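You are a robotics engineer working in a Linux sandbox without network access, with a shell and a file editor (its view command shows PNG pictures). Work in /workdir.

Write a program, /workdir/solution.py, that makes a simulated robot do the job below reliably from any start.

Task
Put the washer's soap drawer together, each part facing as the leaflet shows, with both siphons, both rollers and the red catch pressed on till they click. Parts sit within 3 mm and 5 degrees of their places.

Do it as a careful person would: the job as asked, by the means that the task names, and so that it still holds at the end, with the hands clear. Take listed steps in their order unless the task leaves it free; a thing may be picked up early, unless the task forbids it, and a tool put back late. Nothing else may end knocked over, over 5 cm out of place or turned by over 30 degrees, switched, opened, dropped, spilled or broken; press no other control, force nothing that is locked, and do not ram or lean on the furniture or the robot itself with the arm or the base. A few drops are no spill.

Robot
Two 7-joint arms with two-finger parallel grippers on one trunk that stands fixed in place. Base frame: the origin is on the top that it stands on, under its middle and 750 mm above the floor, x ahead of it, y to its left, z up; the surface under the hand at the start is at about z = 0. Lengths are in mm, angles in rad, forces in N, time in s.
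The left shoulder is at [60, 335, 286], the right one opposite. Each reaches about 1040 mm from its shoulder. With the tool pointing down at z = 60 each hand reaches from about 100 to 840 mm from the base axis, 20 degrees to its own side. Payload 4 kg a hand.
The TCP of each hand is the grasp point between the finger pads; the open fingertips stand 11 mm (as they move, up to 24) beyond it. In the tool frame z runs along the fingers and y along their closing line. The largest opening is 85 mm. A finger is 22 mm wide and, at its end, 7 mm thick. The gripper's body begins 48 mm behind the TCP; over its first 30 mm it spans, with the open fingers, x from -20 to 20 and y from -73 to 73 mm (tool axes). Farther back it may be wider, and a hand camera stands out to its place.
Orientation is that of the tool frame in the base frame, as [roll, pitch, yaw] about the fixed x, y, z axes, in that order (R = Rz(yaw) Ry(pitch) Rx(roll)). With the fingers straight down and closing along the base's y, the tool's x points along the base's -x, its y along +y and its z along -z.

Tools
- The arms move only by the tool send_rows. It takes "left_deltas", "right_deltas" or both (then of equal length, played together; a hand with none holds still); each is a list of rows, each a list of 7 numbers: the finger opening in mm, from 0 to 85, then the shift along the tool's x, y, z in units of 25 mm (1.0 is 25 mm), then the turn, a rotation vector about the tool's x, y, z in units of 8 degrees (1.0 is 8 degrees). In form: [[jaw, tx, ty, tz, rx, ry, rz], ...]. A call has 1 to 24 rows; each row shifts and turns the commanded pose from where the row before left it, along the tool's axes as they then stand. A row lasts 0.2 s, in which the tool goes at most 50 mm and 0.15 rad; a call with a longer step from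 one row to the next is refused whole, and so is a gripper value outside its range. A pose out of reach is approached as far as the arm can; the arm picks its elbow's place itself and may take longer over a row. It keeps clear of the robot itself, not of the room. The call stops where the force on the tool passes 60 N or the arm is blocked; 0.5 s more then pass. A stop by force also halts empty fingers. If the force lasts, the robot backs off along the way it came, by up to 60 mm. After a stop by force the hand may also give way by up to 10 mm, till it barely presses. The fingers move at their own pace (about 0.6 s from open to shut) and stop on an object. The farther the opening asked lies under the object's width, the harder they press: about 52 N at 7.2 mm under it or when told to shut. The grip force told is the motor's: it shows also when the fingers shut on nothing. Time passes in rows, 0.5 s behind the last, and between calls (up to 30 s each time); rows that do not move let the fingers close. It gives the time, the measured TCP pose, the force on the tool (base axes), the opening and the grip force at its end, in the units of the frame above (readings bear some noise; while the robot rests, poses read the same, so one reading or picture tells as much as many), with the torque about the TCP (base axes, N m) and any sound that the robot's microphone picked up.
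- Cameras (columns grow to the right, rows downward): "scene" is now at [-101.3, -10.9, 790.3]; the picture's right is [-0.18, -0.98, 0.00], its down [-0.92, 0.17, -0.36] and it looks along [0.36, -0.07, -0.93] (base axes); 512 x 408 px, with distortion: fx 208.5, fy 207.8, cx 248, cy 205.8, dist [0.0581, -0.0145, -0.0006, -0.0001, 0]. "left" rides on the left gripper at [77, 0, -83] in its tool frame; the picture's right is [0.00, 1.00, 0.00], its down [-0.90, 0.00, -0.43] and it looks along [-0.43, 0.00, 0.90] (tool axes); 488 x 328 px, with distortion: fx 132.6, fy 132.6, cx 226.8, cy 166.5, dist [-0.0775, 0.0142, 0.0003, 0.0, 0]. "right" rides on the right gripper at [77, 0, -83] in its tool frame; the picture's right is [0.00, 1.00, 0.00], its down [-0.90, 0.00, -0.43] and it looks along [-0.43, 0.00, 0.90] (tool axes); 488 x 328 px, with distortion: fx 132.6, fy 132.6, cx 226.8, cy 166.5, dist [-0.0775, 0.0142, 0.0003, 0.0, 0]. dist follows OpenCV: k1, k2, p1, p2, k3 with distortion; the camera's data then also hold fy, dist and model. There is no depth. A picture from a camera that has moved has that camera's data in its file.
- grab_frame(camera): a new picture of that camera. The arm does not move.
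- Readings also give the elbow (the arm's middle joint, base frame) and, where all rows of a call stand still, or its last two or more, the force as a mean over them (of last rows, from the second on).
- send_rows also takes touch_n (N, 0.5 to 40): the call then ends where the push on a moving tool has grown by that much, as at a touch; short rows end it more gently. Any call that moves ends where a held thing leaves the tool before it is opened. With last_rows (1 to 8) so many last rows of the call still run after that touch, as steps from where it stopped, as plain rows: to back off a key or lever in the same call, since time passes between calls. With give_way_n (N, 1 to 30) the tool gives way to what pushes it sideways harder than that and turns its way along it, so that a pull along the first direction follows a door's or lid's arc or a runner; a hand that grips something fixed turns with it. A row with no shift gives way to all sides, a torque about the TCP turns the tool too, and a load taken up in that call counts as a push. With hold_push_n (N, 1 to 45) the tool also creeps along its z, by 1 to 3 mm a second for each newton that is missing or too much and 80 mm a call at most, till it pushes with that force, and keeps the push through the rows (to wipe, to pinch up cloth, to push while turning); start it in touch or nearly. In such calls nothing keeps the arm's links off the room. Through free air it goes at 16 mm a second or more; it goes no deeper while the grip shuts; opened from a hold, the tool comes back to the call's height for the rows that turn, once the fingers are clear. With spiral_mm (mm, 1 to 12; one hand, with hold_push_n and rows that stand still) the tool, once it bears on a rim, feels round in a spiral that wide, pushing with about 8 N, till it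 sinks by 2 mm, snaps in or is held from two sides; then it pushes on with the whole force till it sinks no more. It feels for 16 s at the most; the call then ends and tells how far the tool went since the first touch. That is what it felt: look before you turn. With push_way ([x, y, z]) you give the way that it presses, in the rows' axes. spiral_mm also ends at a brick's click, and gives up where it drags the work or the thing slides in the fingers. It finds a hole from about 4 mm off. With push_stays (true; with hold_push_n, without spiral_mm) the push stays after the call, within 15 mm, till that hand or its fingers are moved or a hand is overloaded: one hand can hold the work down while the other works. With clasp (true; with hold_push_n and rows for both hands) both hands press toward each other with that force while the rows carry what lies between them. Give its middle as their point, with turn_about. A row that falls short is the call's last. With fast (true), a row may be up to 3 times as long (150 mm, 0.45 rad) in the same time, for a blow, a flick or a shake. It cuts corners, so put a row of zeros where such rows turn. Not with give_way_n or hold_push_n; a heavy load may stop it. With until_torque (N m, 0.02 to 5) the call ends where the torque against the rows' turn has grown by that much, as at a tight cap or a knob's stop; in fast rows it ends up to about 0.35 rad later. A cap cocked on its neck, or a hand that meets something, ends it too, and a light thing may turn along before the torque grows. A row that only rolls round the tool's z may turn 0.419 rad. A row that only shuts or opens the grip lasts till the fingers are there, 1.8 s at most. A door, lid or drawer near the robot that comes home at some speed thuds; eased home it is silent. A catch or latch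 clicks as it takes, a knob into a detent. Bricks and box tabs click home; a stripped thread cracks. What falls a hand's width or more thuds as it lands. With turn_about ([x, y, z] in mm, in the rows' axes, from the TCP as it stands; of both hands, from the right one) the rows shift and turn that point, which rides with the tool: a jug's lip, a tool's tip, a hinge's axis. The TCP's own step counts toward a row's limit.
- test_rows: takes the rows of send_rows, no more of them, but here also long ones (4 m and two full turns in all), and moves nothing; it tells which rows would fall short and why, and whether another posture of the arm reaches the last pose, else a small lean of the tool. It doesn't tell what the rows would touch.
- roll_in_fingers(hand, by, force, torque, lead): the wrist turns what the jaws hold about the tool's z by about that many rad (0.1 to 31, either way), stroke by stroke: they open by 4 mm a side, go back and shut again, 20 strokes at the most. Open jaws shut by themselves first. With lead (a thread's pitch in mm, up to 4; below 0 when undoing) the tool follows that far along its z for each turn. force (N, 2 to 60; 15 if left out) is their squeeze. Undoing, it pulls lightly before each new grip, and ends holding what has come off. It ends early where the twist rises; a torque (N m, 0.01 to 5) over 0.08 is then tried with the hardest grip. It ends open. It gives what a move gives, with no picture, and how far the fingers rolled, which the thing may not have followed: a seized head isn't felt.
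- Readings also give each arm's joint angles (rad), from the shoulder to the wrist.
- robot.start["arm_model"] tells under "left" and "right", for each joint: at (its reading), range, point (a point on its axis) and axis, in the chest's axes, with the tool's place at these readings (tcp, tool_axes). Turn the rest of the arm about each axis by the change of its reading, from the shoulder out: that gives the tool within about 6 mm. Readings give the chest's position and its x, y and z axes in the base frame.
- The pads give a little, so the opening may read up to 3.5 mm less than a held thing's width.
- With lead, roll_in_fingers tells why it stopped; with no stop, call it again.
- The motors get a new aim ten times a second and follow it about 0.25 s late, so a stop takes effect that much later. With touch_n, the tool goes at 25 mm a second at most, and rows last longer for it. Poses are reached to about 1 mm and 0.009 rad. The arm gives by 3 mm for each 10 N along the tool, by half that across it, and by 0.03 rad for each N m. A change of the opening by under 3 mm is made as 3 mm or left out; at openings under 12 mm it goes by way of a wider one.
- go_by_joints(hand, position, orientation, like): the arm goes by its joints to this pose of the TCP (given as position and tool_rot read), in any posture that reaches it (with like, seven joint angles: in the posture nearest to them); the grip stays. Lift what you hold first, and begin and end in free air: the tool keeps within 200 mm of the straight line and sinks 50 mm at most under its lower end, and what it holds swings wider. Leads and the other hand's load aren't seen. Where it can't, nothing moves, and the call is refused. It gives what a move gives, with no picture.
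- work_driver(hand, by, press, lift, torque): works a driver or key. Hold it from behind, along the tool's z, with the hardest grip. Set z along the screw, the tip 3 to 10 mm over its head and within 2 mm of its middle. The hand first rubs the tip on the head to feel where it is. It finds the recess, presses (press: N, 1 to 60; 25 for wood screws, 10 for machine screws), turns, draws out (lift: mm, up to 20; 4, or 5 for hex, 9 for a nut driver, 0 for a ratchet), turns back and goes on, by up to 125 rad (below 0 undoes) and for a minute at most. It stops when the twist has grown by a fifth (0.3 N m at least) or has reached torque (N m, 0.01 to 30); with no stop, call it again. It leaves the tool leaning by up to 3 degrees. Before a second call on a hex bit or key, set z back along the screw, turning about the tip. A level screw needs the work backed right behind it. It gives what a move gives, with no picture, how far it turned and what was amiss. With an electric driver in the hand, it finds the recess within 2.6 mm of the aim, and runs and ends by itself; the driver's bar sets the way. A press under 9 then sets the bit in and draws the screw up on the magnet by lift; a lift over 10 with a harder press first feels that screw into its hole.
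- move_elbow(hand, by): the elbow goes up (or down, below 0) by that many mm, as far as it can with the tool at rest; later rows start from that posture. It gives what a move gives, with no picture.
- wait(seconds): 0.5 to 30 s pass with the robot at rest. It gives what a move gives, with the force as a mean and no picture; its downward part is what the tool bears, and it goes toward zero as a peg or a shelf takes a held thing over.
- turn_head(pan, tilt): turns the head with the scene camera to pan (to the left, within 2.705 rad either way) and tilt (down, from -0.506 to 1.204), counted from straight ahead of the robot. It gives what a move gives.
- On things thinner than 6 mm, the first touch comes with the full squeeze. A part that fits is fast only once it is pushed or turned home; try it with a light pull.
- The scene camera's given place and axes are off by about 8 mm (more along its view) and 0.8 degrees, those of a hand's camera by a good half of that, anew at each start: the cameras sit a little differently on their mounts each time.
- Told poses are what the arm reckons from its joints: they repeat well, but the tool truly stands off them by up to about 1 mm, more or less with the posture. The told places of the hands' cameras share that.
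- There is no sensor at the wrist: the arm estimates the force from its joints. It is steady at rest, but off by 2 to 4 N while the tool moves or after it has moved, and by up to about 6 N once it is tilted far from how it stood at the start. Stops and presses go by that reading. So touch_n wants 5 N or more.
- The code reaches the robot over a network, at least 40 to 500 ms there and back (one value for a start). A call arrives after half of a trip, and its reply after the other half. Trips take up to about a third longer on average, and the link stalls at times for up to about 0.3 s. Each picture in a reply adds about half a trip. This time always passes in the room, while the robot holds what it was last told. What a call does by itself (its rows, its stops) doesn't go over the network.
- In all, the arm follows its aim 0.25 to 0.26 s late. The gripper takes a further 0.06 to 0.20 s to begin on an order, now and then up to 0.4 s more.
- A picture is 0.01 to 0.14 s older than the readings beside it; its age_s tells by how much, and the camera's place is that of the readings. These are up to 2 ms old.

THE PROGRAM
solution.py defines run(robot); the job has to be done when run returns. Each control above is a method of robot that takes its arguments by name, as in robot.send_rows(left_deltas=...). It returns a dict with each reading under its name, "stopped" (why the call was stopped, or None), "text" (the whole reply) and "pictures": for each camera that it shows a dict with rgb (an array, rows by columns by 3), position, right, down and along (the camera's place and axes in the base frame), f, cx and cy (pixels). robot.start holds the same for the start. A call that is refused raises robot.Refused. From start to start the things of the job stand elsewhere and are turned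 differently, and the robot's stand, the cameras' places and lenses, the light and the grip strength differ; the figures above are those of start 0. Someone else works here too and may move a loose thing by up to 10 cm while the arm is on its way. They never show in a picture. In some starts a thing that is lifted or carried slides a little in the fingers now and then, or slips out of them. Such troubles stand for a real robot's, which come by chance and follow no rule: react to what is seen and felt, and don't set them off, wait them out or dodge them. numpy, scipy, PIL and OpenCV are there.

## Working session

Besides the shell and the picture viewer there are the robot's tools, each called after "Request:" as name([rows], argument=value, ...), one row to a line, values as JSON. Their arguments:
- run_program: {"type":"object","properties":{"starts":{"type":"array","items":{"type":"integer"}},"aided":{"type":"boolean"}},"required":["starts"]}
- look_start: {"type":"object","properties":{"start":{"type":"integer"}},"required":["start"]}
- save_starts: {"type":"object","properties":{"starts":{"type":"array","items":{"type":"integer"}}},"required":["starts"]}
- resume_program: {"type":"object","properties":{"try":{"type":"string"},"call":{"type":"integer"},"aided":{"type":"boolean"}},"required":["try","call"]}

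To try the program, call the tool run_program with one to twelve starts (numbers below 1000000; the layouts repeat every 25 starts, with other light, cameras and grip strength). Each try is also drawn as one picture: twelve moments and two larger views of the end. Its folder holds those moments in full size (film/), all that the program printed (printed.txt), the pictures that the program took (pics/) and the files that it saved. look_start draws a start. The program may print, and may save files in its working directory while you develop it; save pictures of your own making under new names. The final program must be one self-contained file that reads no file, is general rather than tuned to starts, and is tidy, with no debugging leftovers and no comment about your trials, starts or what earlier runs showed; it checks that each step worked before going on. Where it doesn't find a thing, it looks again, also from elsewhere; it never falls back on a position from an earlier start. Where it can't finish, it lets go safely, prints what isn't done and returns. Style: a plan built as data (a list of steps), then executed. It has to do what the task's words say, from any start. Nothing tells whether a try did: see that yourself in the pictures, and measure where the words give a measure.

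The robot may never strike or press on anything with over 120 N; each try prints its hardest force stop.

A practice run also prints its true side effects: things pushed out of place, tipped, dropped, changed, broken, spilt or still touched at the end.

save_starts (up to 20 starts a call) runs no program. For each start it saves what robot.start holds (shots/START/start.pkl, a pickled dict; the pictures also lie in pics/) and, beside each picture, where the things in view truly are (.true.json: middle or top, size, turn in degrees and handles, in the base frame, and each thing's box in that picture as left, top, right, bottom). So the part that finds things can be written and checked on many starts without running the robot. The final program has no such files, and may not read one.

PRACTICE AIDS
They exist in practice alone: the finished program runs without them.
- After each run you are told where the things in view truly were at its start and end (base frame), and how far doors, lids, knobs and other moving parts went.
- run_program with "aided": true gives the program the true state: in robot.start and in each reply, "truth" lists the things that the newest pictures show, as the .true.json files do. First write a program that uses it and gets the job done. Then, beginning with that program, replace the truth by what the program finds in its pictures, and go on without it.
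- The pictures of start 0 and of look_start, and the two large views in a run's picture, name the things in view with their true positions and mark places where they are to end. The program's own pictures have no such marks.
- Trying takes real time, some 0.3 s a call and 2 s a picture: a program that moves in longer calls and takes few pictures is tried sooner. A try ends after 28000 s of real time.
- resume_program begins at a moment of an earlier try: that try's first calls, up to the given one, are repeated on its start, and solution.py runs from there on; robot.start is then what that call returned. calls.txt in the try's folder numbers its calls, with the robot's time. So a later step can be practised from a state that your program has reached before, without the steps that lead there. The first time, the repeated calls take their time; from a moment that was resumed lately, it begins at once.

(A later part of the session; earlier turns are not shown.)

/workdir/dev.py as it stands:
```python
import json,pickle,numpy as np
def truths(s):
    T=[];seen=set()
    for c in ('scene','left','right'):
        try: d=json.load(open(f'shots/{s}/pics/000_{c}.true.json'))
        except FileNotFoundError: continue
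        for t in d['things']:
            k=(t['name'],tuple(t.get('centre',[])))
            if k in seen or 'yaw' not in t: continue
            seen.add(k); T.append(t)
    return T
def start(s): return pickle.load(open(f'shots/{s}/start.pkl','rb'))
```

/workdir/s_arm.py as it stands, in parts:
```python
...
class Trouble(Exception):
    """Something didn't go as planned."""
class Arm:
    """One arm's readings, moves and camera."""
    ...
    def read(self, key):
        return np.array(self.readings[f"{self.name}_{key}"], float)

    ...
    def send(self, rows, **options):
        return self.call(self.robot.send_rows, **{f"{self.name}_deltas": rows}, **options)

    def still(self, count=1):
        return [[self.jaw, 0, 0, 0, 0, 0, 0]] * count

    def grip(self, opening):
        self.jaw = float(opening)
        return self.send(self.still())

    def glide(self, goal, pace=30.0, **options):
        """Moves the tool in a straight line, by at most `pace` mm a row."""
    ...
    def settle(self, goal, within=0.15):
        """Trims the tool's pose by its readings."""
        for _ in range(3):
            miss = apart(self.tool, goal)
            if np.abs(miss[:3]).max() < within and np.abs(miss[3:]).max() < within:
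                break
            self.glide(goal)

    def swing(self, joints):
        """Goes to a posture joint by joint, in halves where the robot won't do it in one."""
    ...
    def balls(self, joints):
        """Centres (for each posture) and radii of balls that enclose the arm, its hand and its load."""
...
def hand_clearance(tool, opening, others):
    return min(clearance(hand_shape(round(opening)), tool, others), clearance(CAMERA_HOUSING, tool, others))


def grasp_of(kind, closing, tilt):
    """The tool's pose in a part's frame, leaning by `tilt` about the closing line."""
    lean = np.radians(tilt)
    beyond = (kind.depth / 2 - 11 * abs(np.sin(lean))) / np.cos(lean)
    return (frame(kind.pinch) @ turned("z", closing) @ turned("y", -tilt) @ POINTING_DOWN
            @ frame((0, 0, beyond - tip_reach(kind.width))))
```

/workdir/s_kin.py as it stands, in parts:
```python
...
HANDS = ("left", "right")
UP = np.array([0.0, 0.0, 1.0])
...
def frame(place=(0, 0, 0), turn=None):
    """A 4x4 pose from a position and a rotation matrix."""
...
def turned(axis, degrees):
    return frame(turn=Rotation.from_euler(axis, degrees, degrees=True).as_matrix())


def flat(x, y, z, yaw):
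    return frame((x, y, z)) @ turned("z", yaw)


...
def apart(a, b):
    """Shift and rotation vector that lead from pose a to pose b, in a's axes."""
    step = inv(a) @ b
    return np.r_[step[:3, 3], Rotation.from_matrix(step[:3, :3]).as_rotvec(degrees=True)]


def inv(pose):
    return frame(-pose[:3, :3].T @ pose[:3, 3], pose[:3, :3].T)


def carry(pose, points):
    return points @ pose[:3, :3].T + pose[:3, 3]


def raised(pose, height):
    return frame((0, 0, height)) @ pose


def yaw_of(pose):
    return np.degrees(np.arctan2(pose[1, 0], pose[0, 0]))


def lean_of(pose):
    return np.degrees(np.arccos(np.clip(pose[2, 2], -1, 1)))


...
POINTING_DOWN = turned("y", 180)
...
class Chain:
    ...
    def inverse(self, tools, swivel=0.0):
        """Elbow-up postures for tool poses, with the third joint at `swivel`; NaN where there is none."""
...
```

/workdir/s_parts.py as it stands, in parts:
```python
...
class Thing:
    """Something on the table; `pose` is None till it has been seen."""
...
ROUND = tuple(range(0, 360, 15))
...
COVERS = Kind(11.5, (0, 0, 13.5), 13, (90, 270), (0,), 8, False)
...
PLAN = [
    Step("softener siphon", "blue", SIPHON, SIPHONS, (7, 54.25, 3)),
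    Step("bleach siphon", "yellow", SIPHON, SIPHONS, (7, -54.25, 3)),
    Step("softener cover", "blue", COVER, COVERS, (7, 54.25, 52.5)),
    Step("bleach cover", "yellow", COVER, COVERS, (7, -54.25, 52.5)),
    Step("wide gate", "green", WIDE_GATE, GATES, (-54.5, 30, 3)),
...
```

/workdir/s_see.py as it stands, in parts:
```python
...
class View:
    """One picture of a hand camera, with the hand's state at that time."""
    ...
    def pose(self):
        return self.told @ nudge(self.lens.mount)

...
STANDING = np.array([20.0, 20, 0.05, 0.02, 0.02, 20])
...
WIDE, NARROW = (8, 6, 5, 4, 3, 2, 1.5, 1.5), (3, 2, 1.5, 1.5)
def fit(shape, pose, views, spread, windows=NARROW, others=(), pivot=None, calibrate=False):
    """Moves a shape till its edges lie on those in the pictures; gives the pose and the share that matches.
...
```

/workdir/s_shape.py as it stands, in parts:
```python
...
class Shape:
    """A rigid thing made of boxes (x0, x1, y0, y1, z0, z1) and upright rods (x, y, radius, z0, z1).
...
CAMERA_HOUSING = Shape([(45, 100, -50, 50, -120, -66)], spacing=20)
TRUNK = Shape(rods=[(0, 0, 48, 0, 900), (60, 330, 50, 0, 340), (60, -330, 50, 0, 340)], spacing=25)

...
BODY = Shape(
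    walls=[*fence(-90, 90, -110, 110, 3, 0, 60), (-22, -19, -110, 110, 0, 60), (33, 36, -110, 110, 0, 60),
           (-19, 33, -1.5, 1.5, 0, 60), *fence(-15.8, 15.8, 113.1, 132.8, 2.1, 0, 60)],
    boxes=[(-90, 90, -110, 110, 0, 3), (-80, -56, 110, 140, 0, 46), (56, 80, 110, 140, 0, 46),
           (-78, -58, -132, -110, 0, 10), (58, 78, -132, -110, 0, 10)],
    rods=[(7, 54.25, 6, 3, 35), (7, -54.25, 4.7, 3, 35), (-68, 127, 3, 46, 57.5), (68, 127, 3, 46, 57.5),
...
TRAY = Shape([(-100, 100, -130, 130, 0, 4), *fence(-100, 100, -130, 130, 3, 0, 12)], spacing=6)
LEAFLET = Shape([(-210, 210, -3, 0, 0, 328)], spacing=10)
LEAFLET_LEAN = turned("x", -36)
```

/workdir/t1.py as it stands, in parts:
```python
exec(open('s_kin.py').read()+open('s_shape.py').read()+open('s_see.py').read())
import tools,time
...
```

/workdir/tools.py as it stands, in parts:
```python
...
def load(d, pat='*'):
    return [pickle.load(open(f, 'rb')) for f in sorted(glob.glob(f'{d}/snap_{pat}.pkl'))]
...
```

```bash
cd /workdir && python - <<'E'
s=open('s_shape.py').read()
s=s.replace("TRUNK = Shape(rods=[(0, 0, 48, 0, 900), (60, 330, 50, 0, 340), (60, -330, 50, 0, 340)], spacing=25)",
"TRUNK = Shape(rods=[(0, 0, 48, 0, 900)], spacing=25)\nARM_BASES = Shape(rods=[(60, 330, 50, 0, 340), (60, -330, 50, 0, 340)], spacing=25)")
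s=s.replace("LEAFLET_LEAN = turned(\"x\", -36)\n","LEAFLET_LEAN = turned(\"x\", -36)\nWALL_BEHIND_LEAFLET = 195\n")
open('s_shape.py','w').write(s)
E
cat > s_bench.py <<'E'


# ---------------------------------------------------------------- the bench: what stands where, and ways between

CARRY_HEIGHT = 185
TILTS = (0, 10, -10, 20, -20, 30, -30)
HOPELESS = 99


class Bench:
    """The arms and the things on the table, with the means to move among them."""

    def __init__(self, robot):
        readings = dict(robot.start)
        self.arms = [Arm(robot, name, readings) for name in HANDS]
        self.body = Thing("drawer body", BODY)
        self.leaflet = Thing("leaflet", LEAFLET)
        self.trays = []
        self.parts = {step: Thing(step.name, step.shape) for step in PLAN}
        self.seated = []

    def other(self, arm):
        return self.arms[arm is self.arms[0]]

    def seat(self, step):
        return self.body.pose @ frame(step.seat)

    def set_body(self, pose):
        self.body.pose = pose
        for step in self.seated:
            self.parts[step].pose = self.seat(step)

    def standing(self, *left_out):
        """Shapes and poses of the known things that no hand holds."""
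        left_out = [*left_out, *(arm.load for arm in self.arms)]
        things = [self.body, self.leaflet, *self.trays, *self.parts.values()]
        return [(thing.shape, thing.pose) for thing in things if thing.pose is not None and thing not in left_out]

    def room(self, arm, joints, rival=None, things=True):
        """For each posture, how far the arm keeps from the room, the things and the rival arm's balls."""
        centres, radii = arm.balls(joints)
        gaps = [centres[..., 2], TRUNK.gap(centres), np.where(np.arange(len(radii)) < len(radii) - 8, ARM_BASES.gap(centres), 999)]
        if self.leaflet.pose is not None:
            foot = self.leaflet.pose @ inv(LEAFLET_LEAN)
            gaps += [WALL_BEHIND_LEAFLET - carry(inv(foot), centres)[..., 1],
                     LEAFLET.gap(carry(inv(self.leaflet.pose), centres))]
        if things:
            gaps += [shape.gap(carry(inv(pose), centres)) for shape, pose in self.standing(self.leaflet)]
        else:
            gaps = gaps[1:]
        if rival is not None:
            gaps.append((np.linalg.norm(centres[..., None, :] - rival[0], axis=-1) - rival[1]).min(-1) - 15)
        return np.nan_to_num((np.min(gaps, 0) - radii).min(1), nan=-999)

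    def strain(self, arm, tools):
        """Postures for tool poses, and how awkward each is for the arm."""
        joints = arm.chain.inverse(tools)
        slack = np.min([arm.chain.slack(joints), np.abs(joints[:, 5]) - 0.15, joints[:, 3] - 0.35], 0)
        room = self.room(arm, joints, things=False)
        cost = (np.maximum(0, 0.3 - slack) / 0.15) ** 2 + (np.maximum(0, 60 - room) / 25) ** 2
        return joints, np.where((slack > 0.04) & (room > 10), cost, HOPELESS)

    def shaft_strain(self, arm, tools):
        """How awkward it is to go straight down from the carrying height to each tool pose."""
        low, cost = self.strain(arm, tools)
        high, high_cost = self.strain(arm, np.array([overhead(tool) for tool in tools]))
        return np.where(np.abs(high - low).max(1) < 1.0, np.maximum(cost, high_cost), HOPELESS)

    def route(self, arm, goal, rival):
        """Postures that lead clear of everything to the goal posture, or None."""
        start = arm.joints
        margin = min(15, self.room(arm, [start, goal], rival).min() - 3)

        def clear(*postures):
            legs = [np.linspace(a, b, 3 + int(np.abs(b - a).max() * 12)) for a, b in zip(postures, postures[1:])]
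            return self.room(arm, np.concatenate(legs), rival).min() >= margin

        if clear(start, goal):
            return [goal]
        for reach, height in ((300, 260), (220, 340), (170, 420)):
            tucked = [tucked_posture(arm, joints[0], reach, height, joints[6]) for joints in (start, goal)]
            for way in ([(tucked[0] + tucked[1]) / 2], tucked[:1], tucked[1:], tucked):
                if clear(start, *way, goal):
                    return [*way, goal]
        return None

    def make_way(self, arm, postures):
        """Parks the other arm, if it is in the way of this arm's postures."""
        idle = self.other(arm)
        centres, radii = arm.balls(postures)
        swept = centres.reshape(-1, 3), np.tile(radii, len(centres))
        if rival_gap(idle, idle.joints, swept)[0] > 45:
            return
        outward = -np.sign(idle.shoulder[1])
        berths = np.array([tucked_posture(idle, outward * np.radians(angle), 200, 340, roll)
                           for angle in range(-15, 136, 15) for roll in (idle.joints[6], 0)])
        merit = np.minimum(self.room(idle, berths, swept), 70) - 2 * np.abs(berths - idle.joints).max(1)
        for berth in berths[np.argsort(-merit)[:6]]:
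            way = self.route(idle, berth, balls_now(arm))
            if way:
                for joints in way:
                    idle.swing(joints)
                return
        raise Trouble(f"the {idle.name} arm can't make way")

    def travel(self, arm, tool, then=()):
        """Brings the tool to a pose in free air; `then` are poses that it will go on to."""
        postures = arm.chain.inverse([tool, *then])
        if np.isnan(postures[0]).any():
            raise Trouble(f"out of the {arm.name} arm's reach")
        way = self.route(arm, postures[0], None)
        if way:
            corners = [arm.joints, *way]
            swept = [np.linspace(a, b, 6) for a, b in zip(corners, corners[1:])]
            self.make_way(arm, np.concatenate([*swept, postures[~np.isnan(postures).any(1)]]))
            way = self.route(arm, postures[0], balls_now(self.other(arm)))
        if not way:
            raise Trouble(f"no clear way for the {arm.name} arm")
        for joints in way:
            arm.swing(joints)

    def best_stance(self, arm, kind, pose, grasp, others):
        """The cheapest tool pose that holds a part at `pose` with this grasp: (cost, tool pose)."""
        tools = np.array([pose @ turned("z", turn) @ grasp for turn in kind.alike])
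        costs = self.shaft_strain(arm, tools)
        best = HOPELESS, None
        for k in np.argsort(costs):
            if costs[k] >= best[0]:
                break
            gap = hand_clearance(tools[k], kind.width + 8, others)
            cost = costs[k] + max(0, 6 - gap) ** 2 / 12 + HOPELESS * (gap < 0.7)
            if cost < best[0]:
                best = cost, tools[k]
        return best

    def best_carry(self, part, kind, source, target):
        """The cheapest way to bring a part from one pose to another: (cost, arm, tool pose at the source)."""
        others = self.standing(part)
        best = HOPELESS, None, None
        for tilt in TILTS:
            for arm in self.arms:
                for closing in kind.closings:
                    cost, grasp = (tilt / 10) ** 2, grasp_of(kind, closing, tilt)
                    if cost < best[0]:
                        taking, tool = self.best_stance(arm, kind, source, grasp, others)
                        cost += taking
                    if cost < best[0]:
                        cost += self.best_stance(arm, kind, target, grasp, others)[0]
                    if cost < best[0]:
                        best = cost, arm, tool
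        return best


def overhead(tool):
    return raised(tool, max(0, CARRY_HEIGHT - tool[2, 3]))


def balls_now(arm):
    centres, radii = arm.balls(arm.joints)
    return centres[0], radii


def rival_gap(arm, joints, rival):
    centres, radii = arm.balls(joints)
    return (np.linalg.norm(centres[:, :, None] - rival[0], axis=-1) - rival[1] - radii[:, None]).min((1, 2))


def tucked_posture(arm, swing, reach, height, roll):
    """The posture with the tool pointing down near its own shoulder, for given first and last joints."""
    joints = arm.chain.inverse(flat(arm.shoulder[0] + reach, arm.shoulder[1], height, 180) @ POINTING_DOWN)[0]
    joints[[0, 6]] = swing, roll
    return joints
E
cat > dbg.py <<'E'


import pickle, time
np.set_printoptions(suppress=True, precision=2, linewidth=170)
OFF={'soap drawer body':(0,4,30),'release catch':(0,-8,15),'drawer front panel':(0,-10.5,37),'glide roller':(0,0,7),'siphon':(0,0,20),'cover':(0,0,10),'gate':(0,0,37.5)}
NM={'left roller':'glide roller','right roller':'glide roller','front panel':'drawer front panel'}
def tp(t):
    o=[v for k,v in OFF.items() if k in t['name']]
    o=o[0] if o else (0,0,t['centre'][2])
    return flat(*t['centre'],t['yaw'])@frame(-np.array(o,float))
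def seed(b,T):
    T=[t for t in T if 'yaw' in t]
    T=list({(t['name'],tuple(t['centre'])):t for t in T}.values())
    b.body.pose=tp([t for t in T if t['name']=='soap drawer body'][0])
    lf=[t for t in T if 'leaflet' in t['name']][0]; b.leaflet.pose=flat(*lf['centre'][:2],0,lf['yaw'])@frame((0,-96.5,0))@LEAFLET_LEAN
    b.trays=[Thing('tray',TRAY,tp(t)) for t in T if 'tray' in t['name']]
    for st in PLAN:
        c=[t for t in T if t['name']==NM.get(st.name,st.name)]
        if c: b.parts[st].pose=tp(c[-1 if st.name=='right roller' else 0])
def P(p): return np.r_[p[:3,3],yaw_of(p),lean_of(p)]
_look=Arm.look; _n=[0]
def look(self):
    r=self.robot.grab_frame(camera=self.name); picture=r["pictures"][self.name]
    self.truth=r.get('truth')
    pickle.dump(dict(picture=picture,hand=self.name,tool=self.tool,opening=self.opening,mount=self.lens.mount.copy(),truth=r.get('truth'),t=self.readings['time_s'],load=self.load and self.load.name,grasp=self.grasp),open(f'snap_{_n[0]:03d}.pkl','wb')); _n[0]+=1
    return View(picture,self.lens,self.tool,self.opening)
Arm.look=look
_call=Arm.call
def call(self,control,**a):
    r=_call(self,control,**a)
    extra={k:v for k,v in r.items() if not k.startswith(('left_','right_','chest','head','text','truth','time','pict','stops so','stopped (')) and v}
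    opt={k:v for k,v in a.items() if 'deltas' not in k and k not in('hand','position','orientation','like')}
    if LOUD or extra: print(f"   [{r['time_s']:.0f}] {self.name[0]} {getattr(control,'__name__','')[:4]} {opt} at {self.read('position')} F {self.read('contact_force')} w {self.opening} g {self.read('grip_force')} {extra}")
    return r
Arm.call=call
LOUD=True
E
cat > k2.py <<'E'
exec(''.join(open(f).read() for f in ('s_kin.py','s_shape.py','s_see.py','s_parts.py','s_arm.py','s_bench.py','dbg.py')))
import dev
class R: pass
for s in range(25):
    r=R(); r.start=dev.start(s); b=Bench(r); seed(b,dev.truths(s)); out=[]; t0=time.time()
    for st in PLAN:
        th=b.parts[st]
        if th.pose is None: out.append('--'); continue
        c,arm,tool=b.best_carry(th,st.kind,th.pose,b.seat(st))
        out.append(f'{arm.name[0]}{180-lean_of(tool):.0f}:{c:.1f}' if arm else 'XXXX')
        th.pose=b.seat(st)
    print(s,' '.join(f'{o:9s}' for o in out),round(time.time()-t0,1))
E
python k2.py
```

```text
0 r0:0.7    r10:1.3   r0:0.1    r10:2.0   l0:0.0    l0:0.0    r10:2.9   r10:1.9   r0:0.5    r0:4.7    1.1
1 r10:1.1   r0:0.1    r0:0.7    r0:0.0    l0:0.0    l0:0.0    r10:4.9   l10:2.5   r0:3.4    r0:0.2    1.1
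2 l0:0.1    r10:1.0   l0:0.7    XXXX      l0:0.0    l0:0.0    r10:2.7   r20:8.4   r0:2.2    r0:0.0    1.4
3 r0:0.6    r0:0.0    l10:1.0   r0:0.0    l0:0.2    l0:0.0    r10:4.7   l10:2.2   r0:2.2    XXXX      1.4
4 r0:0.5    r10:1.5   r0:0.0    r10:1.4   l0:0.0    l0:0.0    r10:1.8   l10:1.9   r0:0.9    XXXX      1.3
5 r0:0.1    r0:0.9    r0:0.0    r0:0.2    r0:0.0    l0:0.0    r10:5.3   r10:1.9   r0:0.5    r0:0.7    1.0
6 r0:0.0    r10:1.4   r10:1.0   l0:1.3    l0:0.0    l0:0.0    r20:8.5   l10:2.8   r0:0.7    r10:4.9   1.4
7 r0:0.1    r0:1.0    r0:0.0    r0:0.3    l0:0.0    l0:0.0    r20:7.2   r10:1.8   r0:0.5    r0:0.9    1.1
8 r0:0.7    r10:1.3   l10:3.3   r0:1.0    r0:0.0    l0:0.0    l10:1.9   l0:0.8    r0:1.2    XXXX      1.1
9 r0:0.8    r0:0.0    r0:0.1    r0:0.0    l0:0.0    l0:0.0    r10:4.1   r10:2.0   r0:3.4    r0:1.2    1.2
10 r10:1.0   r0:0.1    l10:1.1   r0:0.0    l0:0.0    l0:0.0    l20:5.8   r10:1.9   r0:2.0    XXXX      1.8
11 r0:0.0    r10:1.0   l0:0.1    l0:0.0    l0:0.0    l0:0.0    r10:2.2   l10:2.0   r0:0.7    r0:2.9    1.2
12 r10:1.3   r10:3.8   l10:2.3   r0:0.2    r0:0.0    l0:0.0    l10:2.7   l10:1.8   r0:2.0    XXXX      1.2
13 r0:0.6    --        r10:3.8   r0:0.3    r0:0.5    r0:0.0    r0:0.8    r0:1.0    r0:0.5    r10:1.3   0.7
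14 l10:3.3   r0:0.9    r10:1.3   r0:0.0    l0:0.0    l0:0.0    l20:8.1   l10:3.3   XXXX      r10:1.2   1.2
15 r0:0.2    r10:1.1   r0:0.0    l0:0.8    l0:0.0    l0:0.1    r30:13.3  r10:2.9   r0:1.5    r10:5.4   1.2
16 r0:0.0    r0:0.3    r10:1.1   r0:0.0    l0:0.1    l0:0.0    l0:2.3    l10:1.9   r0:0.7    r0:1.4    0.9
17 l10:1.0   r0:0.1    r0:1.2    r0:0.0    l0:0.5    l0:0.0    l10:1.9   l10:4.5   r0:2.4    r0:0.5    1.1
18 r10:1.0   r10:1.0   r10:1.9   r0:0.6    l0:0.5    l0:0.1    l0:1.7    l0:1.0    r0:1.5    XXXX      1.3
19 r10:1.0   r10:1.5   r0:0.1    r0:0.5    r0:0.5    l0:0.2    r10:2.7   l10:1.8   r10:1.4   XXXX      1.3
20 r0:0.0    r10:1.0   l0:0.8    r0:0.0    l0:0.0    l0:0.0    r10:3.2   r10:1.9   r0:1.0    r0:0.0    1.1
21 l10:3.0   l10:1.0   l0:1.2    l0:0.2    l0:0.0    l0:0.0    r10:1.9   r0:0.9    r0:0.5    r0:3.9    1.6
22 r10:1.2   r0:0.3    r10:1.2   r0:0.0    l0:0.0    l0:0.0    l10:1.9   l20:5.8   r0:3.2    r0:0.1    1.3
23 l10:2.3   l10:1.8   l0:0.0    l10:1.0   l0:0.0    l0:0.0    l0:1.6    r0:0.8    l0:1.2    r0:0.7    1.4
24 r0:0.6    r10:1.2   r0:0.0    l0:0.6    l0:0.1    l0:0.0    l20:4.9   l10:1.9   r0:0.7    r0:3.4    1.0
```

```bash
cd /workdir && cat > s_job.py <<'E'


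def aim_camera(arm, target, yaw, height, aside=0.0, ahead=0.0):
    """A tool pose, pointing down, that has the target in the middle of its picture."""
    drop = height + 83 - target[2]
    return flat(*target[:2], height, yaw) @ POINTING_DOWN @ frame((0.25 * drop - 77 - ahead, -aside, 0))


def calibrate(b, arm):
    target = b.body.pose[:3, 3] + (0, 0, 40)
    radial = np.degrees(np.arctan2(*(target - arm.shoulder)[1::-1])) + 180
    views = []
    for turn, height, aside in ((-120, 200, 0), (-40, 150, 50), (40, 220, -70), (120, 150, 0)):
        tool = aim_camera(arm, target, radial + turn, height, aside)
        if b.strain(arm, tool)[1][0] >= HOPELESS:
            print('skip view', turn); continue
        b.travel(arm, tool)
        views.append(arm.look())
    pose, support = fit(BODY, b.body.pose, views, STANDING, (8, 8, 6, 6, 5, 4, 3, 2, 1.5, 1.5), calibrate=True)
    b.set_body(pose)
    print('calib', arm.name, arm.lens.mount, P(pose), support)


def pick(b, step, arm, tool):
    part, kind = b.parts[step], step.kind
    grasp = inv(part.pose) @ tool
    arm.jaw = min(85, kind.width + 14)
    b.travel(arm, overhead(tool), [tool])
    arm.grip(arm.jaw)
    arm.glide(raised(tool, 55))
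    views = [arm.look()]
    spread = STANDING.copy() * (1, 1, 1, 1, 1, kind.alike is not ROUND) + 1e-3
    if kind is COVERS: spread = np.array([10, 10, 5, 10, 10, 10.])
    part.pose, support = fit(part.shape, part.pose, views, spread, WIDE, b.standing(part))
    print(' seen', P(part.pose), support)
    arm.glide(raised(part.pose @ grasp, kind.depth + 6))
    views.append(arm.look())
    part.pose, support = fit(part.shape, part.pose, views, spread, NARROW, b.standing(part))
    print(' seen', P(part.pose), support)
    tool = part.pose @ grasp
    arm.jaw = kind.width + 9
    arm.glide(tool, 10, touch_n=8)
    arm.settle(tool)
    arm.grip(0)
    arm.load, arm.grasp = part, inv(part.pose) @ arm.tool
    arm.grasp = arm.grasp @ frame((0, -(inv(arm.grasp) @ np.r_[kind.pinch, 1])[1] * -1, 0))
    print(' grasp', apart(grasp, arm.grasp))
    arm.look()
    arm.glide(raised(arm.tool, 25), 8)
    arm.glide(overhead(arm.tool))


def place(b, step, arm):
    part, kind = b.parts[step], step.kind
    cost, tool = b.best_stance(arm, kind, b.seat(step), arm.grasp, b.standing())
    relative = inv(b.body.pose) @ tool
    b.travel(arm, overhead(tool), [tool])
    arm.glide(raised(tool, kind.entry + 6))
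    view = arm.look()
    held = arm.tool @ inv(arm.grasp)
    pose, support = fit(BODY, b.body.pose, [view], STANDING, NARROW, [*b.standing(b.body), (part.shape, held)])
    print(' body', P(pose), support, apart(b.body.pose, pose))
    b.set_body(pose)
    pose, support = fit(part.shape, held, [view], np.array([2, 2, .01, .01, .01, .01]), NARROW, b.standing(), pivot=arm.tool)
    print(' held', support, apart(arm.tool, pose @ arm.grasp))
    tool = b.body.pose @ relative
    arm.settle(raised(tool, kind.entry + 3))
    print(' miss', apart(raised(tool, kind.entry + 3), arm.tool))
    arm.glide(raised(tool, -3), 5, touch_n=8)
    print(' height', apart(tool, arm.tool))
    if arm.tool[2, 3] - tool[2, 3] > 2.5 or kind.clicks:
        way = (arm.tool[:3, :3].T @ -UP).tolist()
        arm.send(arm.still(10), hold_push_n=45 if kind.clicks else 10, push_way=way, **({'spiral_mm': 3} if arm.tool[2, 3] - tool[2, 3] > kind.entry - 3 else {}))
        print(' height', apart(tool, arm.tool))
    arm.grip(kind.width + 8)
    print(' height', apart(tool, arm.tool))
    arm.load = None
    part.pose = b.seat(step)
    b.seated.append(step)
    arm.glide(raised(arm.tool, 30), 10)
    view = arm.look()
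    tr = [t for t in arm.truth or [] if t['name'] == NM.get(step.name, step.name) and 'yaw' in t]
    print(' truth', [(apart(b.seat(step), tp(t)), t['foot_top_z']) for t in tr])
    arm.glide(overhead(arm.tool))


def run(robot):
    b = Bench(robot)
    seed(b, robot.start['truth'])
    for arm in b.arms:
        calibrate(b, arm)
    for step in PLAN:
        part = b.parts[step]
        cost, arm, tool = b.best_carry(part, step.kind, part.pose, b.seat(step))
        print(step.name, cost, arm and arm.name)
        pick(b, step, arm, tool)
        place(b, step, arm)
E
cat > mk.sh <<'E'
cat s_kin.py s_shape.py s_see.py s_parts.py s_arm.py s_bench.py s_job.py dbg.py > solution.py
E
sh mk.sh; python -c "import solution"
```

```text
(no output)
```

Request:
run_program(starts=[16], aided=true)

```text
start 16: the program ran to its end; ended at 424 s after 281 calls; force stops 0; side effects: none; picture: runs/010_start16/film.png
truly, at the start (base frame, mm): soap drawer body middle [280.0, -8.0, 30.0], turned -61.0 degrees; softener cover middle [316.0, 317.0, 22.0], turned -84.0 degrees; bleach cover middle [325.0, 228.0, 22.0], turned -84.0 degrees; wide gate middle [423.0, 236.0, 42.0], turned -84.0 degrees; narrow gate middle [414.0, 327.0, 42.0], turned -84.0 degrees; drawer front panel middle [345.0, -404.0, 41.0], turned 17.0 degrees; softener siphon middle [236.0, 218.0, 24.0], turned -84.0 degrees; bleach siphon middle [227.0, 308.0, 24.0], turned -84.0 degrees; glide roller middle [219.0, -326.0, 11.0], turned 25.0 degrees; glide roller middle [314.0, -318.0, 11.0], turned -73.0 degrees; release catch middle [387.0, -296.0, 19.0], turned -73.0 degrees; soap drawer leaflet middle [585.0, 0.0, 133.0], turned -90.0 degrees; soap drawer insert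 tray middle [321.0, 272.0, 10.0], turned -84.0 degrees; soap drawer trim tray middle [335.0, -370.0, 6.0], turned -73.0 degrees
truly, at the end (base frame, mm): soap drawer body middle [280.0, -9.0, 30.0], turned -61.0 degrees; softener cover middle [327.0, 10.0, 62.0], turned -60.0 degrees; bleach cover middle [233.0, -44.0, 62.0], turned -61.0 degrees; wide gate middle [275.0, 52.0, 42.0], turned 119.0 degrees; narrow gate middle [290.0, -74.0, 42.0], turned 120.0 degrees; drawer front panel middle [160.0, -76.0, 38.0], turned -61.0 degrees; softener siphon middle [327.0, 10.0, 28.0], turned -165.0 degrees; glide roller middle [353.0, 111.0, 54.0], turned 120.0 degrees; glide roller middle [420.0, -7.0, 53.0], turned -151.0 degrees; release catch middle [376.0, 46.0, 61.0], turned -60.0 degrees; soap drawer insert tray middle [320.0, 272.0, 10.0], turned -84.0 degrees; soap drawer trim tray middle [334.0, -369.0, 6.0], turned -73.0 degrees; soap drawer leaflet middle [585.0, 0.0, 133.0], turned -90.0 degrees
truly, parts that move: spray bottle trigger turns from 0 (shut) to 20 (open) degrees: -0 at the start, -0 to -0 on the way, -0 at the end
 g 0.0 {"right joints allow a turn about the tool's z of": [4.887, -3.84]}
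   [401] r call {} at [ 346.4 -411.4   78.4] F [1.9 0.  0.4] w 17.9 g 34.3 {"right joints allow a turn about the tool's z of": [4.887, -3.84]}
 grasp [ 0.26 -0.02 -0.64 -0.09 -0.   -0.05]
   [403] r call {} at [ 347.1 -411.3  102.9] F [ 1.  -0.2 -1.9] w 17.9 g 35.1 {"right joints allow a turn about the tool's z of": [5.061, -3.84]}
   [404] r call {} at [ 346.6 -411.1  185.5] F [ 1.  -0.7 -2.2] w 17.9 g 34.3 {"right joints allow a turn about the tool's z of": [3.84, -2.618]}
   [413] r call {} at [150.6 -79.6 185.6] F [ 1.6 -0.1 -2.6] w 17.9 g 34.6 {}
   [414] r call {} at [150.2 -81.2 119.7] F [ 1.7  0.4 -1.3] w 17.9 g 35.5 {"right joints allow a turn about the tool's z of": [1.92, -6.283]}
 body [274.34  -9.9    0.14 -60.2    0.02] 0.9518987341772152 [-0.45  0.34  0.01 -0.    0.    0.5 ]
 held 0.7962962962962963 [-0.13  0.2  -0.   -0.    0.    0.  ]
   [415] r call {} at [151.7 -79.7 118.5] F [ 1.5  0.8 -1. ] w 17.9 g 34.6 {"right joints allow a turn about the tool's z of": [1.92, -6.283]}
   [416] r call {} at [151.2 -81.2 116.9] F [ 1.7  0.6 -1.1] w 17.9 g 35.4 {"right joints allow a turn about the tool's z of": [1.92, -6.283]}
   [417] r call {} at [151.4 -80.3 117. ] F [ 1.8  0.8 -1. ] w 17.9 g 35.2 {"right joints allow a turn about the tool's z of": [1.92, -6.283]}
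 miss [-0.28 -0.3   0.57  0.07 -0.15  0.35]
   [420] r call {'touch_n': 8} at [151.2 -80.8  75.7] F [ 1.9 -0.1  0.9] w 17.9 g 35.0 {'stopped': "stopped in row 9 (right hand): the force on the tool changed by as much as was asked; the commanded pose now lies on the row's line, as far along as the tool got", "right joints allow a turn about the tool's z of": [1.92, -6.283], 'stopped in row 9 (right hand)': "the force on the tool changed by as much as was asked; the commanded pose now lies on the row's line, as far along as the tool got"}
 height [ 0.05  0.12 -0.13  0.07  0.02 -0.28]
   [421] r call {} at [151.3 -80.8  75.6] F [1.5 0.4 0.1] w 25.2 g 0.1 {"right joints allow a turn about the tool's z of": [1.92, -6.283]}
 height [ 0.1   0.04 -0.03  0.07  0.02 -0.28]
   [422] r call {} at [151.4 -80.7 105.8] F [ 0.8 -0.3 -0.8] w 25.2 g 0.1 {"right joints allow a turn about the tool's z of": [1.92, -6.283]}
 truth [(array([ 0.69,  0.43, -0.17,  0.01, -0.02, -0.8 ]), [1.0, 76.0])]
   [424] r call {} at [151.  -80.6 185.8] F [ 0.9 -0.1 -0.4] w 25.2 g 0.1 {"right joints allow a turn about the tool's z of": [0.698, -5.411]}
```

```bash
cd /workdir; sed -e "s/{\"[a-z]* joints allow[^}]*}//; s/, \"[a-z]* joints allow.*//; s/the force on the tool changed.*/TOUCH/; s/ call / /" runs/010_start16/printed.txt | cut -c1-330 | head -150
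```

```text
   [3] l {} at [292.7  -9.5 199.9] F [0.  3.2 0.9] w 85.2 g 0.0 {}
   [8] l {} at [329.6  11.7 149.7] F [0.1 2.2 0.1] w 85.2 g 0.0 {}
   [14] l {} at [244.6 -73.1 220.1] F [-0.4  1.1  0.2] w 85.2 g 0.0 {}
   [18] l {} at [262.8 -35.2 149.4] F [-0.9  2.4  0.6] w 85.2 g 0.0 {}
calib left [-0.36  3.3  -5.77 -0.17 -0.1   0.68] [275.39  -9.46  -0.   -61.15   0.  ] 0.948340874811463
   [22] l {} at [253.  277.  340.2] F [-0.3  1.4  0.5] w 85.2 g 0.1 {}
   [36] r {} at [268.1   5.2 199.8] F [1.6 0.4 1.6] w 85.2 g 0.1 {}
   [40] r {} at [233.4  30.5 149.6] F [ 1.8  0.4 -0.4] w 85.2 g 0.2 {}
   [46] r {} at [346.  -12.9 219.8] F [ 0.9  1.1 -0.8] w 85.2 g 0.1 {}
   [51] r {} at [304.2 -11.4 150.1] F [1.2 0.4 0. ] w 85.2 g 0.1 {}
calib right [-0.96  3.67 -3.77 -0.17  0.47 -0.34] [274.51  -9.54  -0.   -60.77   0.01] 0.9235668789808917
softener siphon 0.0 right
   [54] l {} at [233.9 429.  339.7] F [0.  0.4 0.8] w 85.2 g 0.2 {}
   [56] r {} at [236.3 217.8 184.8] F [ 1.2 -0.4 -0.9] w 85.2 g 0.0 {}
   [58] r {} at [236.2 217.9 184.8] F [ 1.2 -0.5 -0.8] w 32.8 g 0.0 
   [59] r {} at [235.8 217.9 103. ] F [0.6 0.1 0.4] w 32.8 g 0.2 
 seen [234.4  218.58   4.   -84.     0.  ] 0.9242424242424242
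   [60] r {} at [234.4 219.3  74. ] F [ 0.9 -0.5  0.1] w 32.8 g 0.1 
 seen [234.38 218.43   4.   -84.     0.  ] 0.946969696969697
   [62] r {'touch_n': 8} at [234.  217.5  47.3] F [1.4 0.4 0.2] w 27.6 g 0.0 
   [62] r {} at [234.4 218.6  47.2] F [1.6 0.  0.3] w 27.6 g 0.0 
   [63] r {} at [234.4 218.6  48.3] F [1.7 0.5 0.4] w 27.6 g 0.1 
   [64] r {} at [234.9 218.5  47.1] F [1.4 0.5 0.4] w 27.6 g 0.0 
   [65] r {} at [234.9 218.5  47.2] F [1.3 0.6 0.5] w 18.5 g 35.2 
 grasp [-0.51 -0.02  0.5  -0.09  0.4   0.17]
   [67] r {} at [234.5 218.5  72.3] F [ 0.9  0.1 -0.5] w 18.5 g 34.8 
   [68] r {} at [233.6 217.1 185.2] F [ 1.2  0.5 -1. ] w 18.5 g 34.4 
   [72] r {} at [325.7  10.3 185. ] F [ 1.2  0.7 -0.7] w 18.5 g 34.4 {}
   [74] r {} at [325.2  10.3  83.4] F [0.5 0.  0.7] w 18.5 g 34.4 
 body [274.92  -9.77   0.04 -60.75   0.01] 0.9006772009029346 [ 0.4   0.25  0.04 -0.01  0.    0.02]
 held 0.8571428571428571 [ 0.44  0.04 -0.    0.   -0.    0.  ]
   [74] r {} at [326.4  10.4  81.9] F [ 1.  -0.1 -0.2] w 18.5 g 34.9 
   [75] r {} at [325.8  10.3  80.7] F [ 1.2 -0.1 -0.2] w 18.5 g 34.4 
   [76] r {} at [325.8  10.7  82. ] F [ 1.1  0.2 -0.5] w 18.5 g 35.1 
 miss [ 0.51  0.16 -0.76  0.17 -0.12  0.25]
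   [78] r {'touch_n': 8} at [325.6   9.8  52.4] F [0.5 0.8 0.5] w 18.5 g 35.4 {'stopped': "stopped in row 8 (right hand): TOUCH
 height [-0.14 -0.44 -6.17 -0.41 -0.01  0.25]
   [81] r {'hold_push_n': 45, 'push_way': [-0.006999942833473392, -0.008592337335725722, 0.9999385843837795]} at [326.   11.3  29.9] F [-4.7 -4.3 32.9] w 18.5 g 34.3 
 height [ 0.82  0.6  16.34 -0.18  0.28  0.31]
   [83] r {} at [325.8  10.3  29.9] F [ 0.8  0.7 -1.1] w 26.4 g 0.0 
 height [ 0.04 -0.06 16.33 -0.13  0.16  0.31]
   [84] r {} at [325.2   9.8  44.7] F [ 1.6  0.5 -1.7] w 26.4 g 0.1 
 truth [(array([   1.2 ,    0.85,    4.97,    0.01,    0.  , -105.25]), [8.0, 48.0])]
   [86] r {} at [325.6   9.4 185.7] F [ 1.6  0.5 -1.3] w 26.4 g 0.1 
bleach siphon 0.33816060257307784 right
   [93] l {} at [161.5 502.6 339.8] F [ 0.4  1.4 -0.6] w 85.2 g 0.1 {}
   [101] r {} at [227.1 308.2 184.9] F [1.5 0.1 0.2] w 26.4 g 0.0 {}
   [102] r {} at [227.1 308.2 185.1] F [1.5 0.1 0.4] w 32.4 g 0.0 
   [103] r {} at [226.5 307.9 102.3] F [0.5 0.1 0.2] w 32.4 g 0.0 
 seen [225.05 307.98   4.   -84.     0.  ] 1.0
   [104] r {} at [225.4 309.5  75.9] F [ 0.7 -0.5  0.9] w 32.4 g 0.0 
 seen [225.38 307.82   4.   -84.     0.  ] 0.9924242424242424
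   [106] r {'touch_n': 8} at [224.9 305.8  45.1] F [ 0.2 -0.3  0.2] w 27.6 g 0.0 
   [107] r {} at [225.8 308.7  47.8] F [ 0.2  0.1 -0.3] w 27.6 g 0.1 
   [108] r {} at [225.5 307.9  47.7] F [ 0.4  0.3 -0.1] w 27.6 g 0.0 
   [109] r {} at [225.5 308.   47.9] F [0.5 0.3 0. ] w 18.5 g 34.6 
 grasp [ 0.09  0.01 -0.2   0.02  0.   -0.12]
   [110] r {} at [225.5 307.8  73.5] F [ 0.8  0.8 -1. ] w 18.5 g 35.0 
   [112] r {} at [225.2 307.6 184. ] F [-0.5  1.3 -1.4] w 18.5 g 34.7 
   [120] r {} at [230.9 -42.2 184.8] F [1.6 0.4 0.1] w 18.5 g 35.0 {}
   [121] r {} at [231.4 -42.4  85.1] F [ 0.8  0.1 -0.2] w 18.5 g 35.3 
 body [274.84  -9.94   0.08 -60.76   0.01] 0.972636815920398 [ 0.11 -0.15  0.04  0.    0.   -0.01]
 held 0.7428571428571429 [-0.21 -0.32 -0.   -0.    0.   -0.  ]
   [122] r {} at [229.8 -42.2  81.4] F [ 1.  -0.1 -0.8] w 18.5 g 34.7 
   [123] r {} at [230.9 -42.4  82.4] F [ 1.   0.  -0.8] w 18.5 g 34.5 
   [124] r {} at [230.9 -42.5  82.3] F [ 1.3  0.2 -0.8] w 18.5 g 34.7 
 miss [-0.02 -0.01 -0.32  0.06 -0.01 -0.1 ]
   [126] r {'touch_n': 8} at [231.7 -42.4  53.5] F [ 0.7 -0.2  1.4] w 18.5 g 34.8 {'stopped': "stopped in row 8 (right hand): TOUCH
 height [-0.33  0.74 -6.52  0.06 -0.01 -0.1 ]
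   [128] r {'hold_push_n': 45, 'push_way': [0.0, 0.0015926529164868282, 0.9999987317275396]} at [231.2 -41.5  36.7] F [-2.1 -5.3 42. ] w 18.5 g 35.1 
 height [ 0.7   0.75 10.28 -0.12  0.28 -0.21]
   [130] r {} at [230.4 -42.6  36.7] F [1.1 0.1 0.5] w 27.6 g 0.0 
 height [ 0.13 -0.49 10.28 -0.12  0.28 -0.21]
   [131] r {} at [231.  -42.8  50.6] F [ 1.7  0.8 -0.9] w 27.6 g 0.1 
 truth [(array([  0.91,   0.72,   4.92,  -0.01,  -0.01, 104.76]), [8.0, 48.0])]
   [133] r {} at [231.1 -42.8 185.1] F [ 1.1  0.8 -1.2] w 27.6 g 0.1 
softener cover 1.072601851160586 right
   [138] r {} at [312.4 316.4 184.8] F [ 0.  -0.3 -1.1] w 27.6 g 0.1 {}
   [139] r {} at [312.7 316.4 184.8] F [ 0.  0. -1.] w 24.4 g 0.1 
   [140] r {} at [313.2 316.8 100.7] F [0.4 0.  0.6] w 24.4 g 0.0 
 seen [315.49 317.09  10.09 -83.88   1.26] 0.9439252336448598
   [141] r {} at [311.  316.9  60.9] F [ 0.3 -0.4  0.5] w 24.4 g 0.0 
 seen [315.31 317.34  11.21 -84.31   2.34] 0.8295165394402035
   [142] r {'touch_n': 8} at [312.3 318.8  43. ] F [ 0.7  0.  -0.6] w 20.4 g 0.0 
   [143] r {} at [312.1 317.7  44.2] F [ 0.8  0.  -0.8] w 20.4 g 0.0 
   [144] r {} at [311.6 318.5  43.2] F [ 0.6 -0.3 -1. ] w 20.4 g 0.0 
   [145] r {} at [312.1 318.3  43. ] F [ 0.3 -0.6 -0.9] w 20.4 g 0.0 
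   [146] r {} at [311.8 318.4  43.9] F [ 0.1 -0.7 -0.9] w 12.0 g 34.3 
 grasp [ 0.12 -0.1  -0.27 -0.29 -0.14 -0.12]
   [147] r {} at [311.8 318.8  69. ] F [ 0.3 -0.6 -1.1] w 12.0 g 34.7 
   [149] r {} at [311.9 318.9 185.3] F [ 2.3 -1.  -1.3] w 12.0 g 35.0 
   [153] r {} at [322.6   8.4 185.1] F [0.8 0.5 0.1] w 12.0 g 34.8 {}
   [155] r {} at [323.3   9.1  98.5] F [0.1 0.1 0. ] w 12.0 g 35.0 
 body [274.59 -10.11   0.12 -60.79   0.01] 0.9634146341463414 [ 0.02 -0.3   0.05 -0.    0.   -0.03]
 held 0.8944099378881988 [ 0.34  0.83 -0.   -0.   -0.   -0.  ]
   [156] r {} at [321.9   8.3  96.9] F [ 0.   0.  -0.3] w 12.0 g 34.3 
   [156] r {} at [322.    8.3  96.9] F [ 0.1  0.  -0.1] w 12.0 g 35.1 
   [157] r {} at [322.6   8.5  95.4] F [ 0.3 -0.1 -0.4] w 12.0 g 35.4 
 miss [-0.07 -0.07  0.95 -0.14  0.28  0.41]
   [158] r {'touch_n': 8} at [323.4   8.6  91.4] F [ 1.1 -0.6 -0.5] w 12.0 g 34.6 {'stopped': "stopped in row 3 (right hand): TOUCH
 height [-2.03 -0.34 -5.82 -0.21 -0.06  0.02]
   [163] r {'hold_push_n': 10, 'push_way': [0.17706152929301175, -0.008456783740313945, 0.9841634506794028], 'spiral_mm': 3} at [326.8   7.   84.1] F [0.7 0.  0.2] w 12.0 g 34.3 {'stopped': 'stopped in row 10 (right hand): it sank and bears again, or is held from two sides; the commanded pose is now the measured one'
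 height [-2.9  -3.44  1.74  0.21 -0.18  0.13]
   [164] r {} at [326.7   7.   84. ] F [ 0.8  0.2 -0.3] w 20.0 g 0.1 
 height [-2.79 -3.39  1.82  0.1  -0.18  0.13]
   [166] r {} at [326.7   6.7 114.1] F [-0.1 -0.7  0.3] w 20.0 g 0.1 
 truth [(array([ 3.35,  3.43, -0.62,  0.01, -0.01, -0.21]), [52.0, 72.0])]
   [167] r {} at [326.6   7.2 185.1] F [-0.1 -0.2 -0.7] w 20.0 g 0.0 
bleach cover 0.0 right
   [170] r {} at [324.9 228.1 184.8] F [ 1.2  0.7 -0.1] w 20.0 g 0.0 {}
   [171] r {} at [324.9 228.2 185. ] F [ 1.2  0.7 -0.1] w 26.0 g 0.0 
   [172] r {} at [324.9 228.6  98.3] F [ 1.1  0.  -0.2] w 26.0 g 0.1 
 seen [323.79 227.61  12.16 -83.82   0.16] 0.9646464646464646
   [174] r {} at [323.5 227.5  61.8] F [ 1.7 -1.1  0.1] w 26.0 g 0.1 
 seen [323.9  227.63  12.23 -83.94   0.25] 0.9224376731301939
   [175] r {'touch_n': 8} at [323.8 227.1  43.6] F [ 1.1 -0.4  0.9] w 20.8 g 0.0 
   [176] r {} at [325.  227.9  42.6] F [ 1.7 -0.6  0.5] w 20.8 g 0.0 
   [177] r {} at [323.6 227.7  43.8] F [ 1.2 -0.2 -0.1] w 20.8 g 0.1 
   [177] r {} at [323.6 228.   42.8] F [ 0.9 -0.6  0.4] w 20.8 g 0.0 
   [178] r {} at [324.2 227.5  42.6] F [ 1.  -0.2 -0.5] w 12.0 g 34.9 
 grasp [-0.16  0.01  0.54  0.02 -0.24  0.24]
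   [180] r {} at [324.  227.6  67.2] F [ 0.8 -0.8 -1.8] w 12.0 g 35.2 
   [181] r {} at [324.5 227.5 185.6] F [1.  0.4 0. ] w 12.0 g 34.4 
   [185] r {} at [230.8 -43.  185.1] F [ 1.2  0.  -0.3] w 12.0 g 34.4 {}
   [186] r {} at [230.2 -42.5  96.5] F [ 1.6 -0.2  0. ] w 12.0 g 35.0 
 body [276.87 -11.23   0.13 -60.47   0.02] 0.8729729729729729 [ 2.09  1.44  0.01 -0.    0.    0.32]
 held 0.89937106918239 [-0.36  0.8   0.   -0.   -0.    0.  ]
   [187] r {} at [233.1 -43.9  94.1] F [ 1.3 -0.3 -0.9] w 12.0 g 34.5 
   [188] r {} at [234.3 -44.2  94. ] F [ 1.  -0.2 -0.8] w 12.0 g 34.4 
   [189] r {} at [233.1 -44.1  93.9] F [ 1.   0.5 -0.9] w 12.0 g 35.0 
 miss [ 0.21 -0.01  0.11 -0.5   0.23 -0.02]
   [190] r {'touch_n': 8} at [233.7 -43.2  89.8] F [ 0.7  0.4 -1.2] w 12.0 g 34.4 {'stopped': "stopped in row 3 (right hand): TOUCH
 height [-0.78  0.48 -6.79 -0.5  -0.06 -0.02]
   [194] r {'hold_push_n': 10, 'push_way': [0.004999979166692707, -0.008592440445664101, 0.9999505838667829], 'spiral_mm': 3} at [233.4 -45.5  82.4] F [ 1.4  0.  -0.9] w 12.0 g 34.7 {'stopped': 'stopped in row 10 (right hand): it sank and bears again, or is held from two sides; the commanded pose is now the measured one'
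 height [ 0.64 -1.38  0.61  0.2  -0.23  0.21]
   [196] r {} at [233.4 -45.5  82.3] F [ 1.  -0.4 -0.9] w 20.0 g 0.1 
 height [ 0.64 -1.38  0.71  0.09 -0.23  0.21]
   [197] r {} at [233.4 -45.7 112.6] F [ 0.4 -0.7 -1.2] w 20.0 g 0.0 
 truth [(array([ 1.73,  1.16, -0.64,  0.01, -0.02, -0.53]), [52.0, 72.0])]
   [199] r {} at [233.2 -45.4 185.2] F [ 0.2 -0.7 -0.9] w 20.0 g 0.1 
wide gate 0.13796396029713787 left
   [205] l {} at [422.8 235.6 185.1] F [-0.4  0.2  0.3] w 85.2 g 0.1 {}
   [206] l {} at [422.7 236.  184.7] F [ 0.  -0.3  0.9] w 17.6 g 0.1 
   [207] l {} at [422.8 236.1 142.4] F [0.7 3.  0. ] w 17.6 g 0.1 
 seen [423.06 236.08   4.5  -84.19   0.  ] 0.9886363636363636
   [209] l {} at [423.1 236.3 109.5] F [ 0.4  0.3 -0.9] w 17.6 g 0.0 
 seen [423.1  236.16   4.5  -83.82   0.  ] 0.9597701149425287
   [210] l {'touch_n': 8} at [423.8 235.6  87.9] F [1.  1.5 1. ] w 12.7 g 0.0 
   [211] l {} at [422.7 236.1  88. ] F [ 0.6  1.4 -0.1] w 12.7 g 0.0 
   [212] l {} at [424.  236.3  87. ] F [0.9 0.3 1.2] w 12.7 g 0.0 
```

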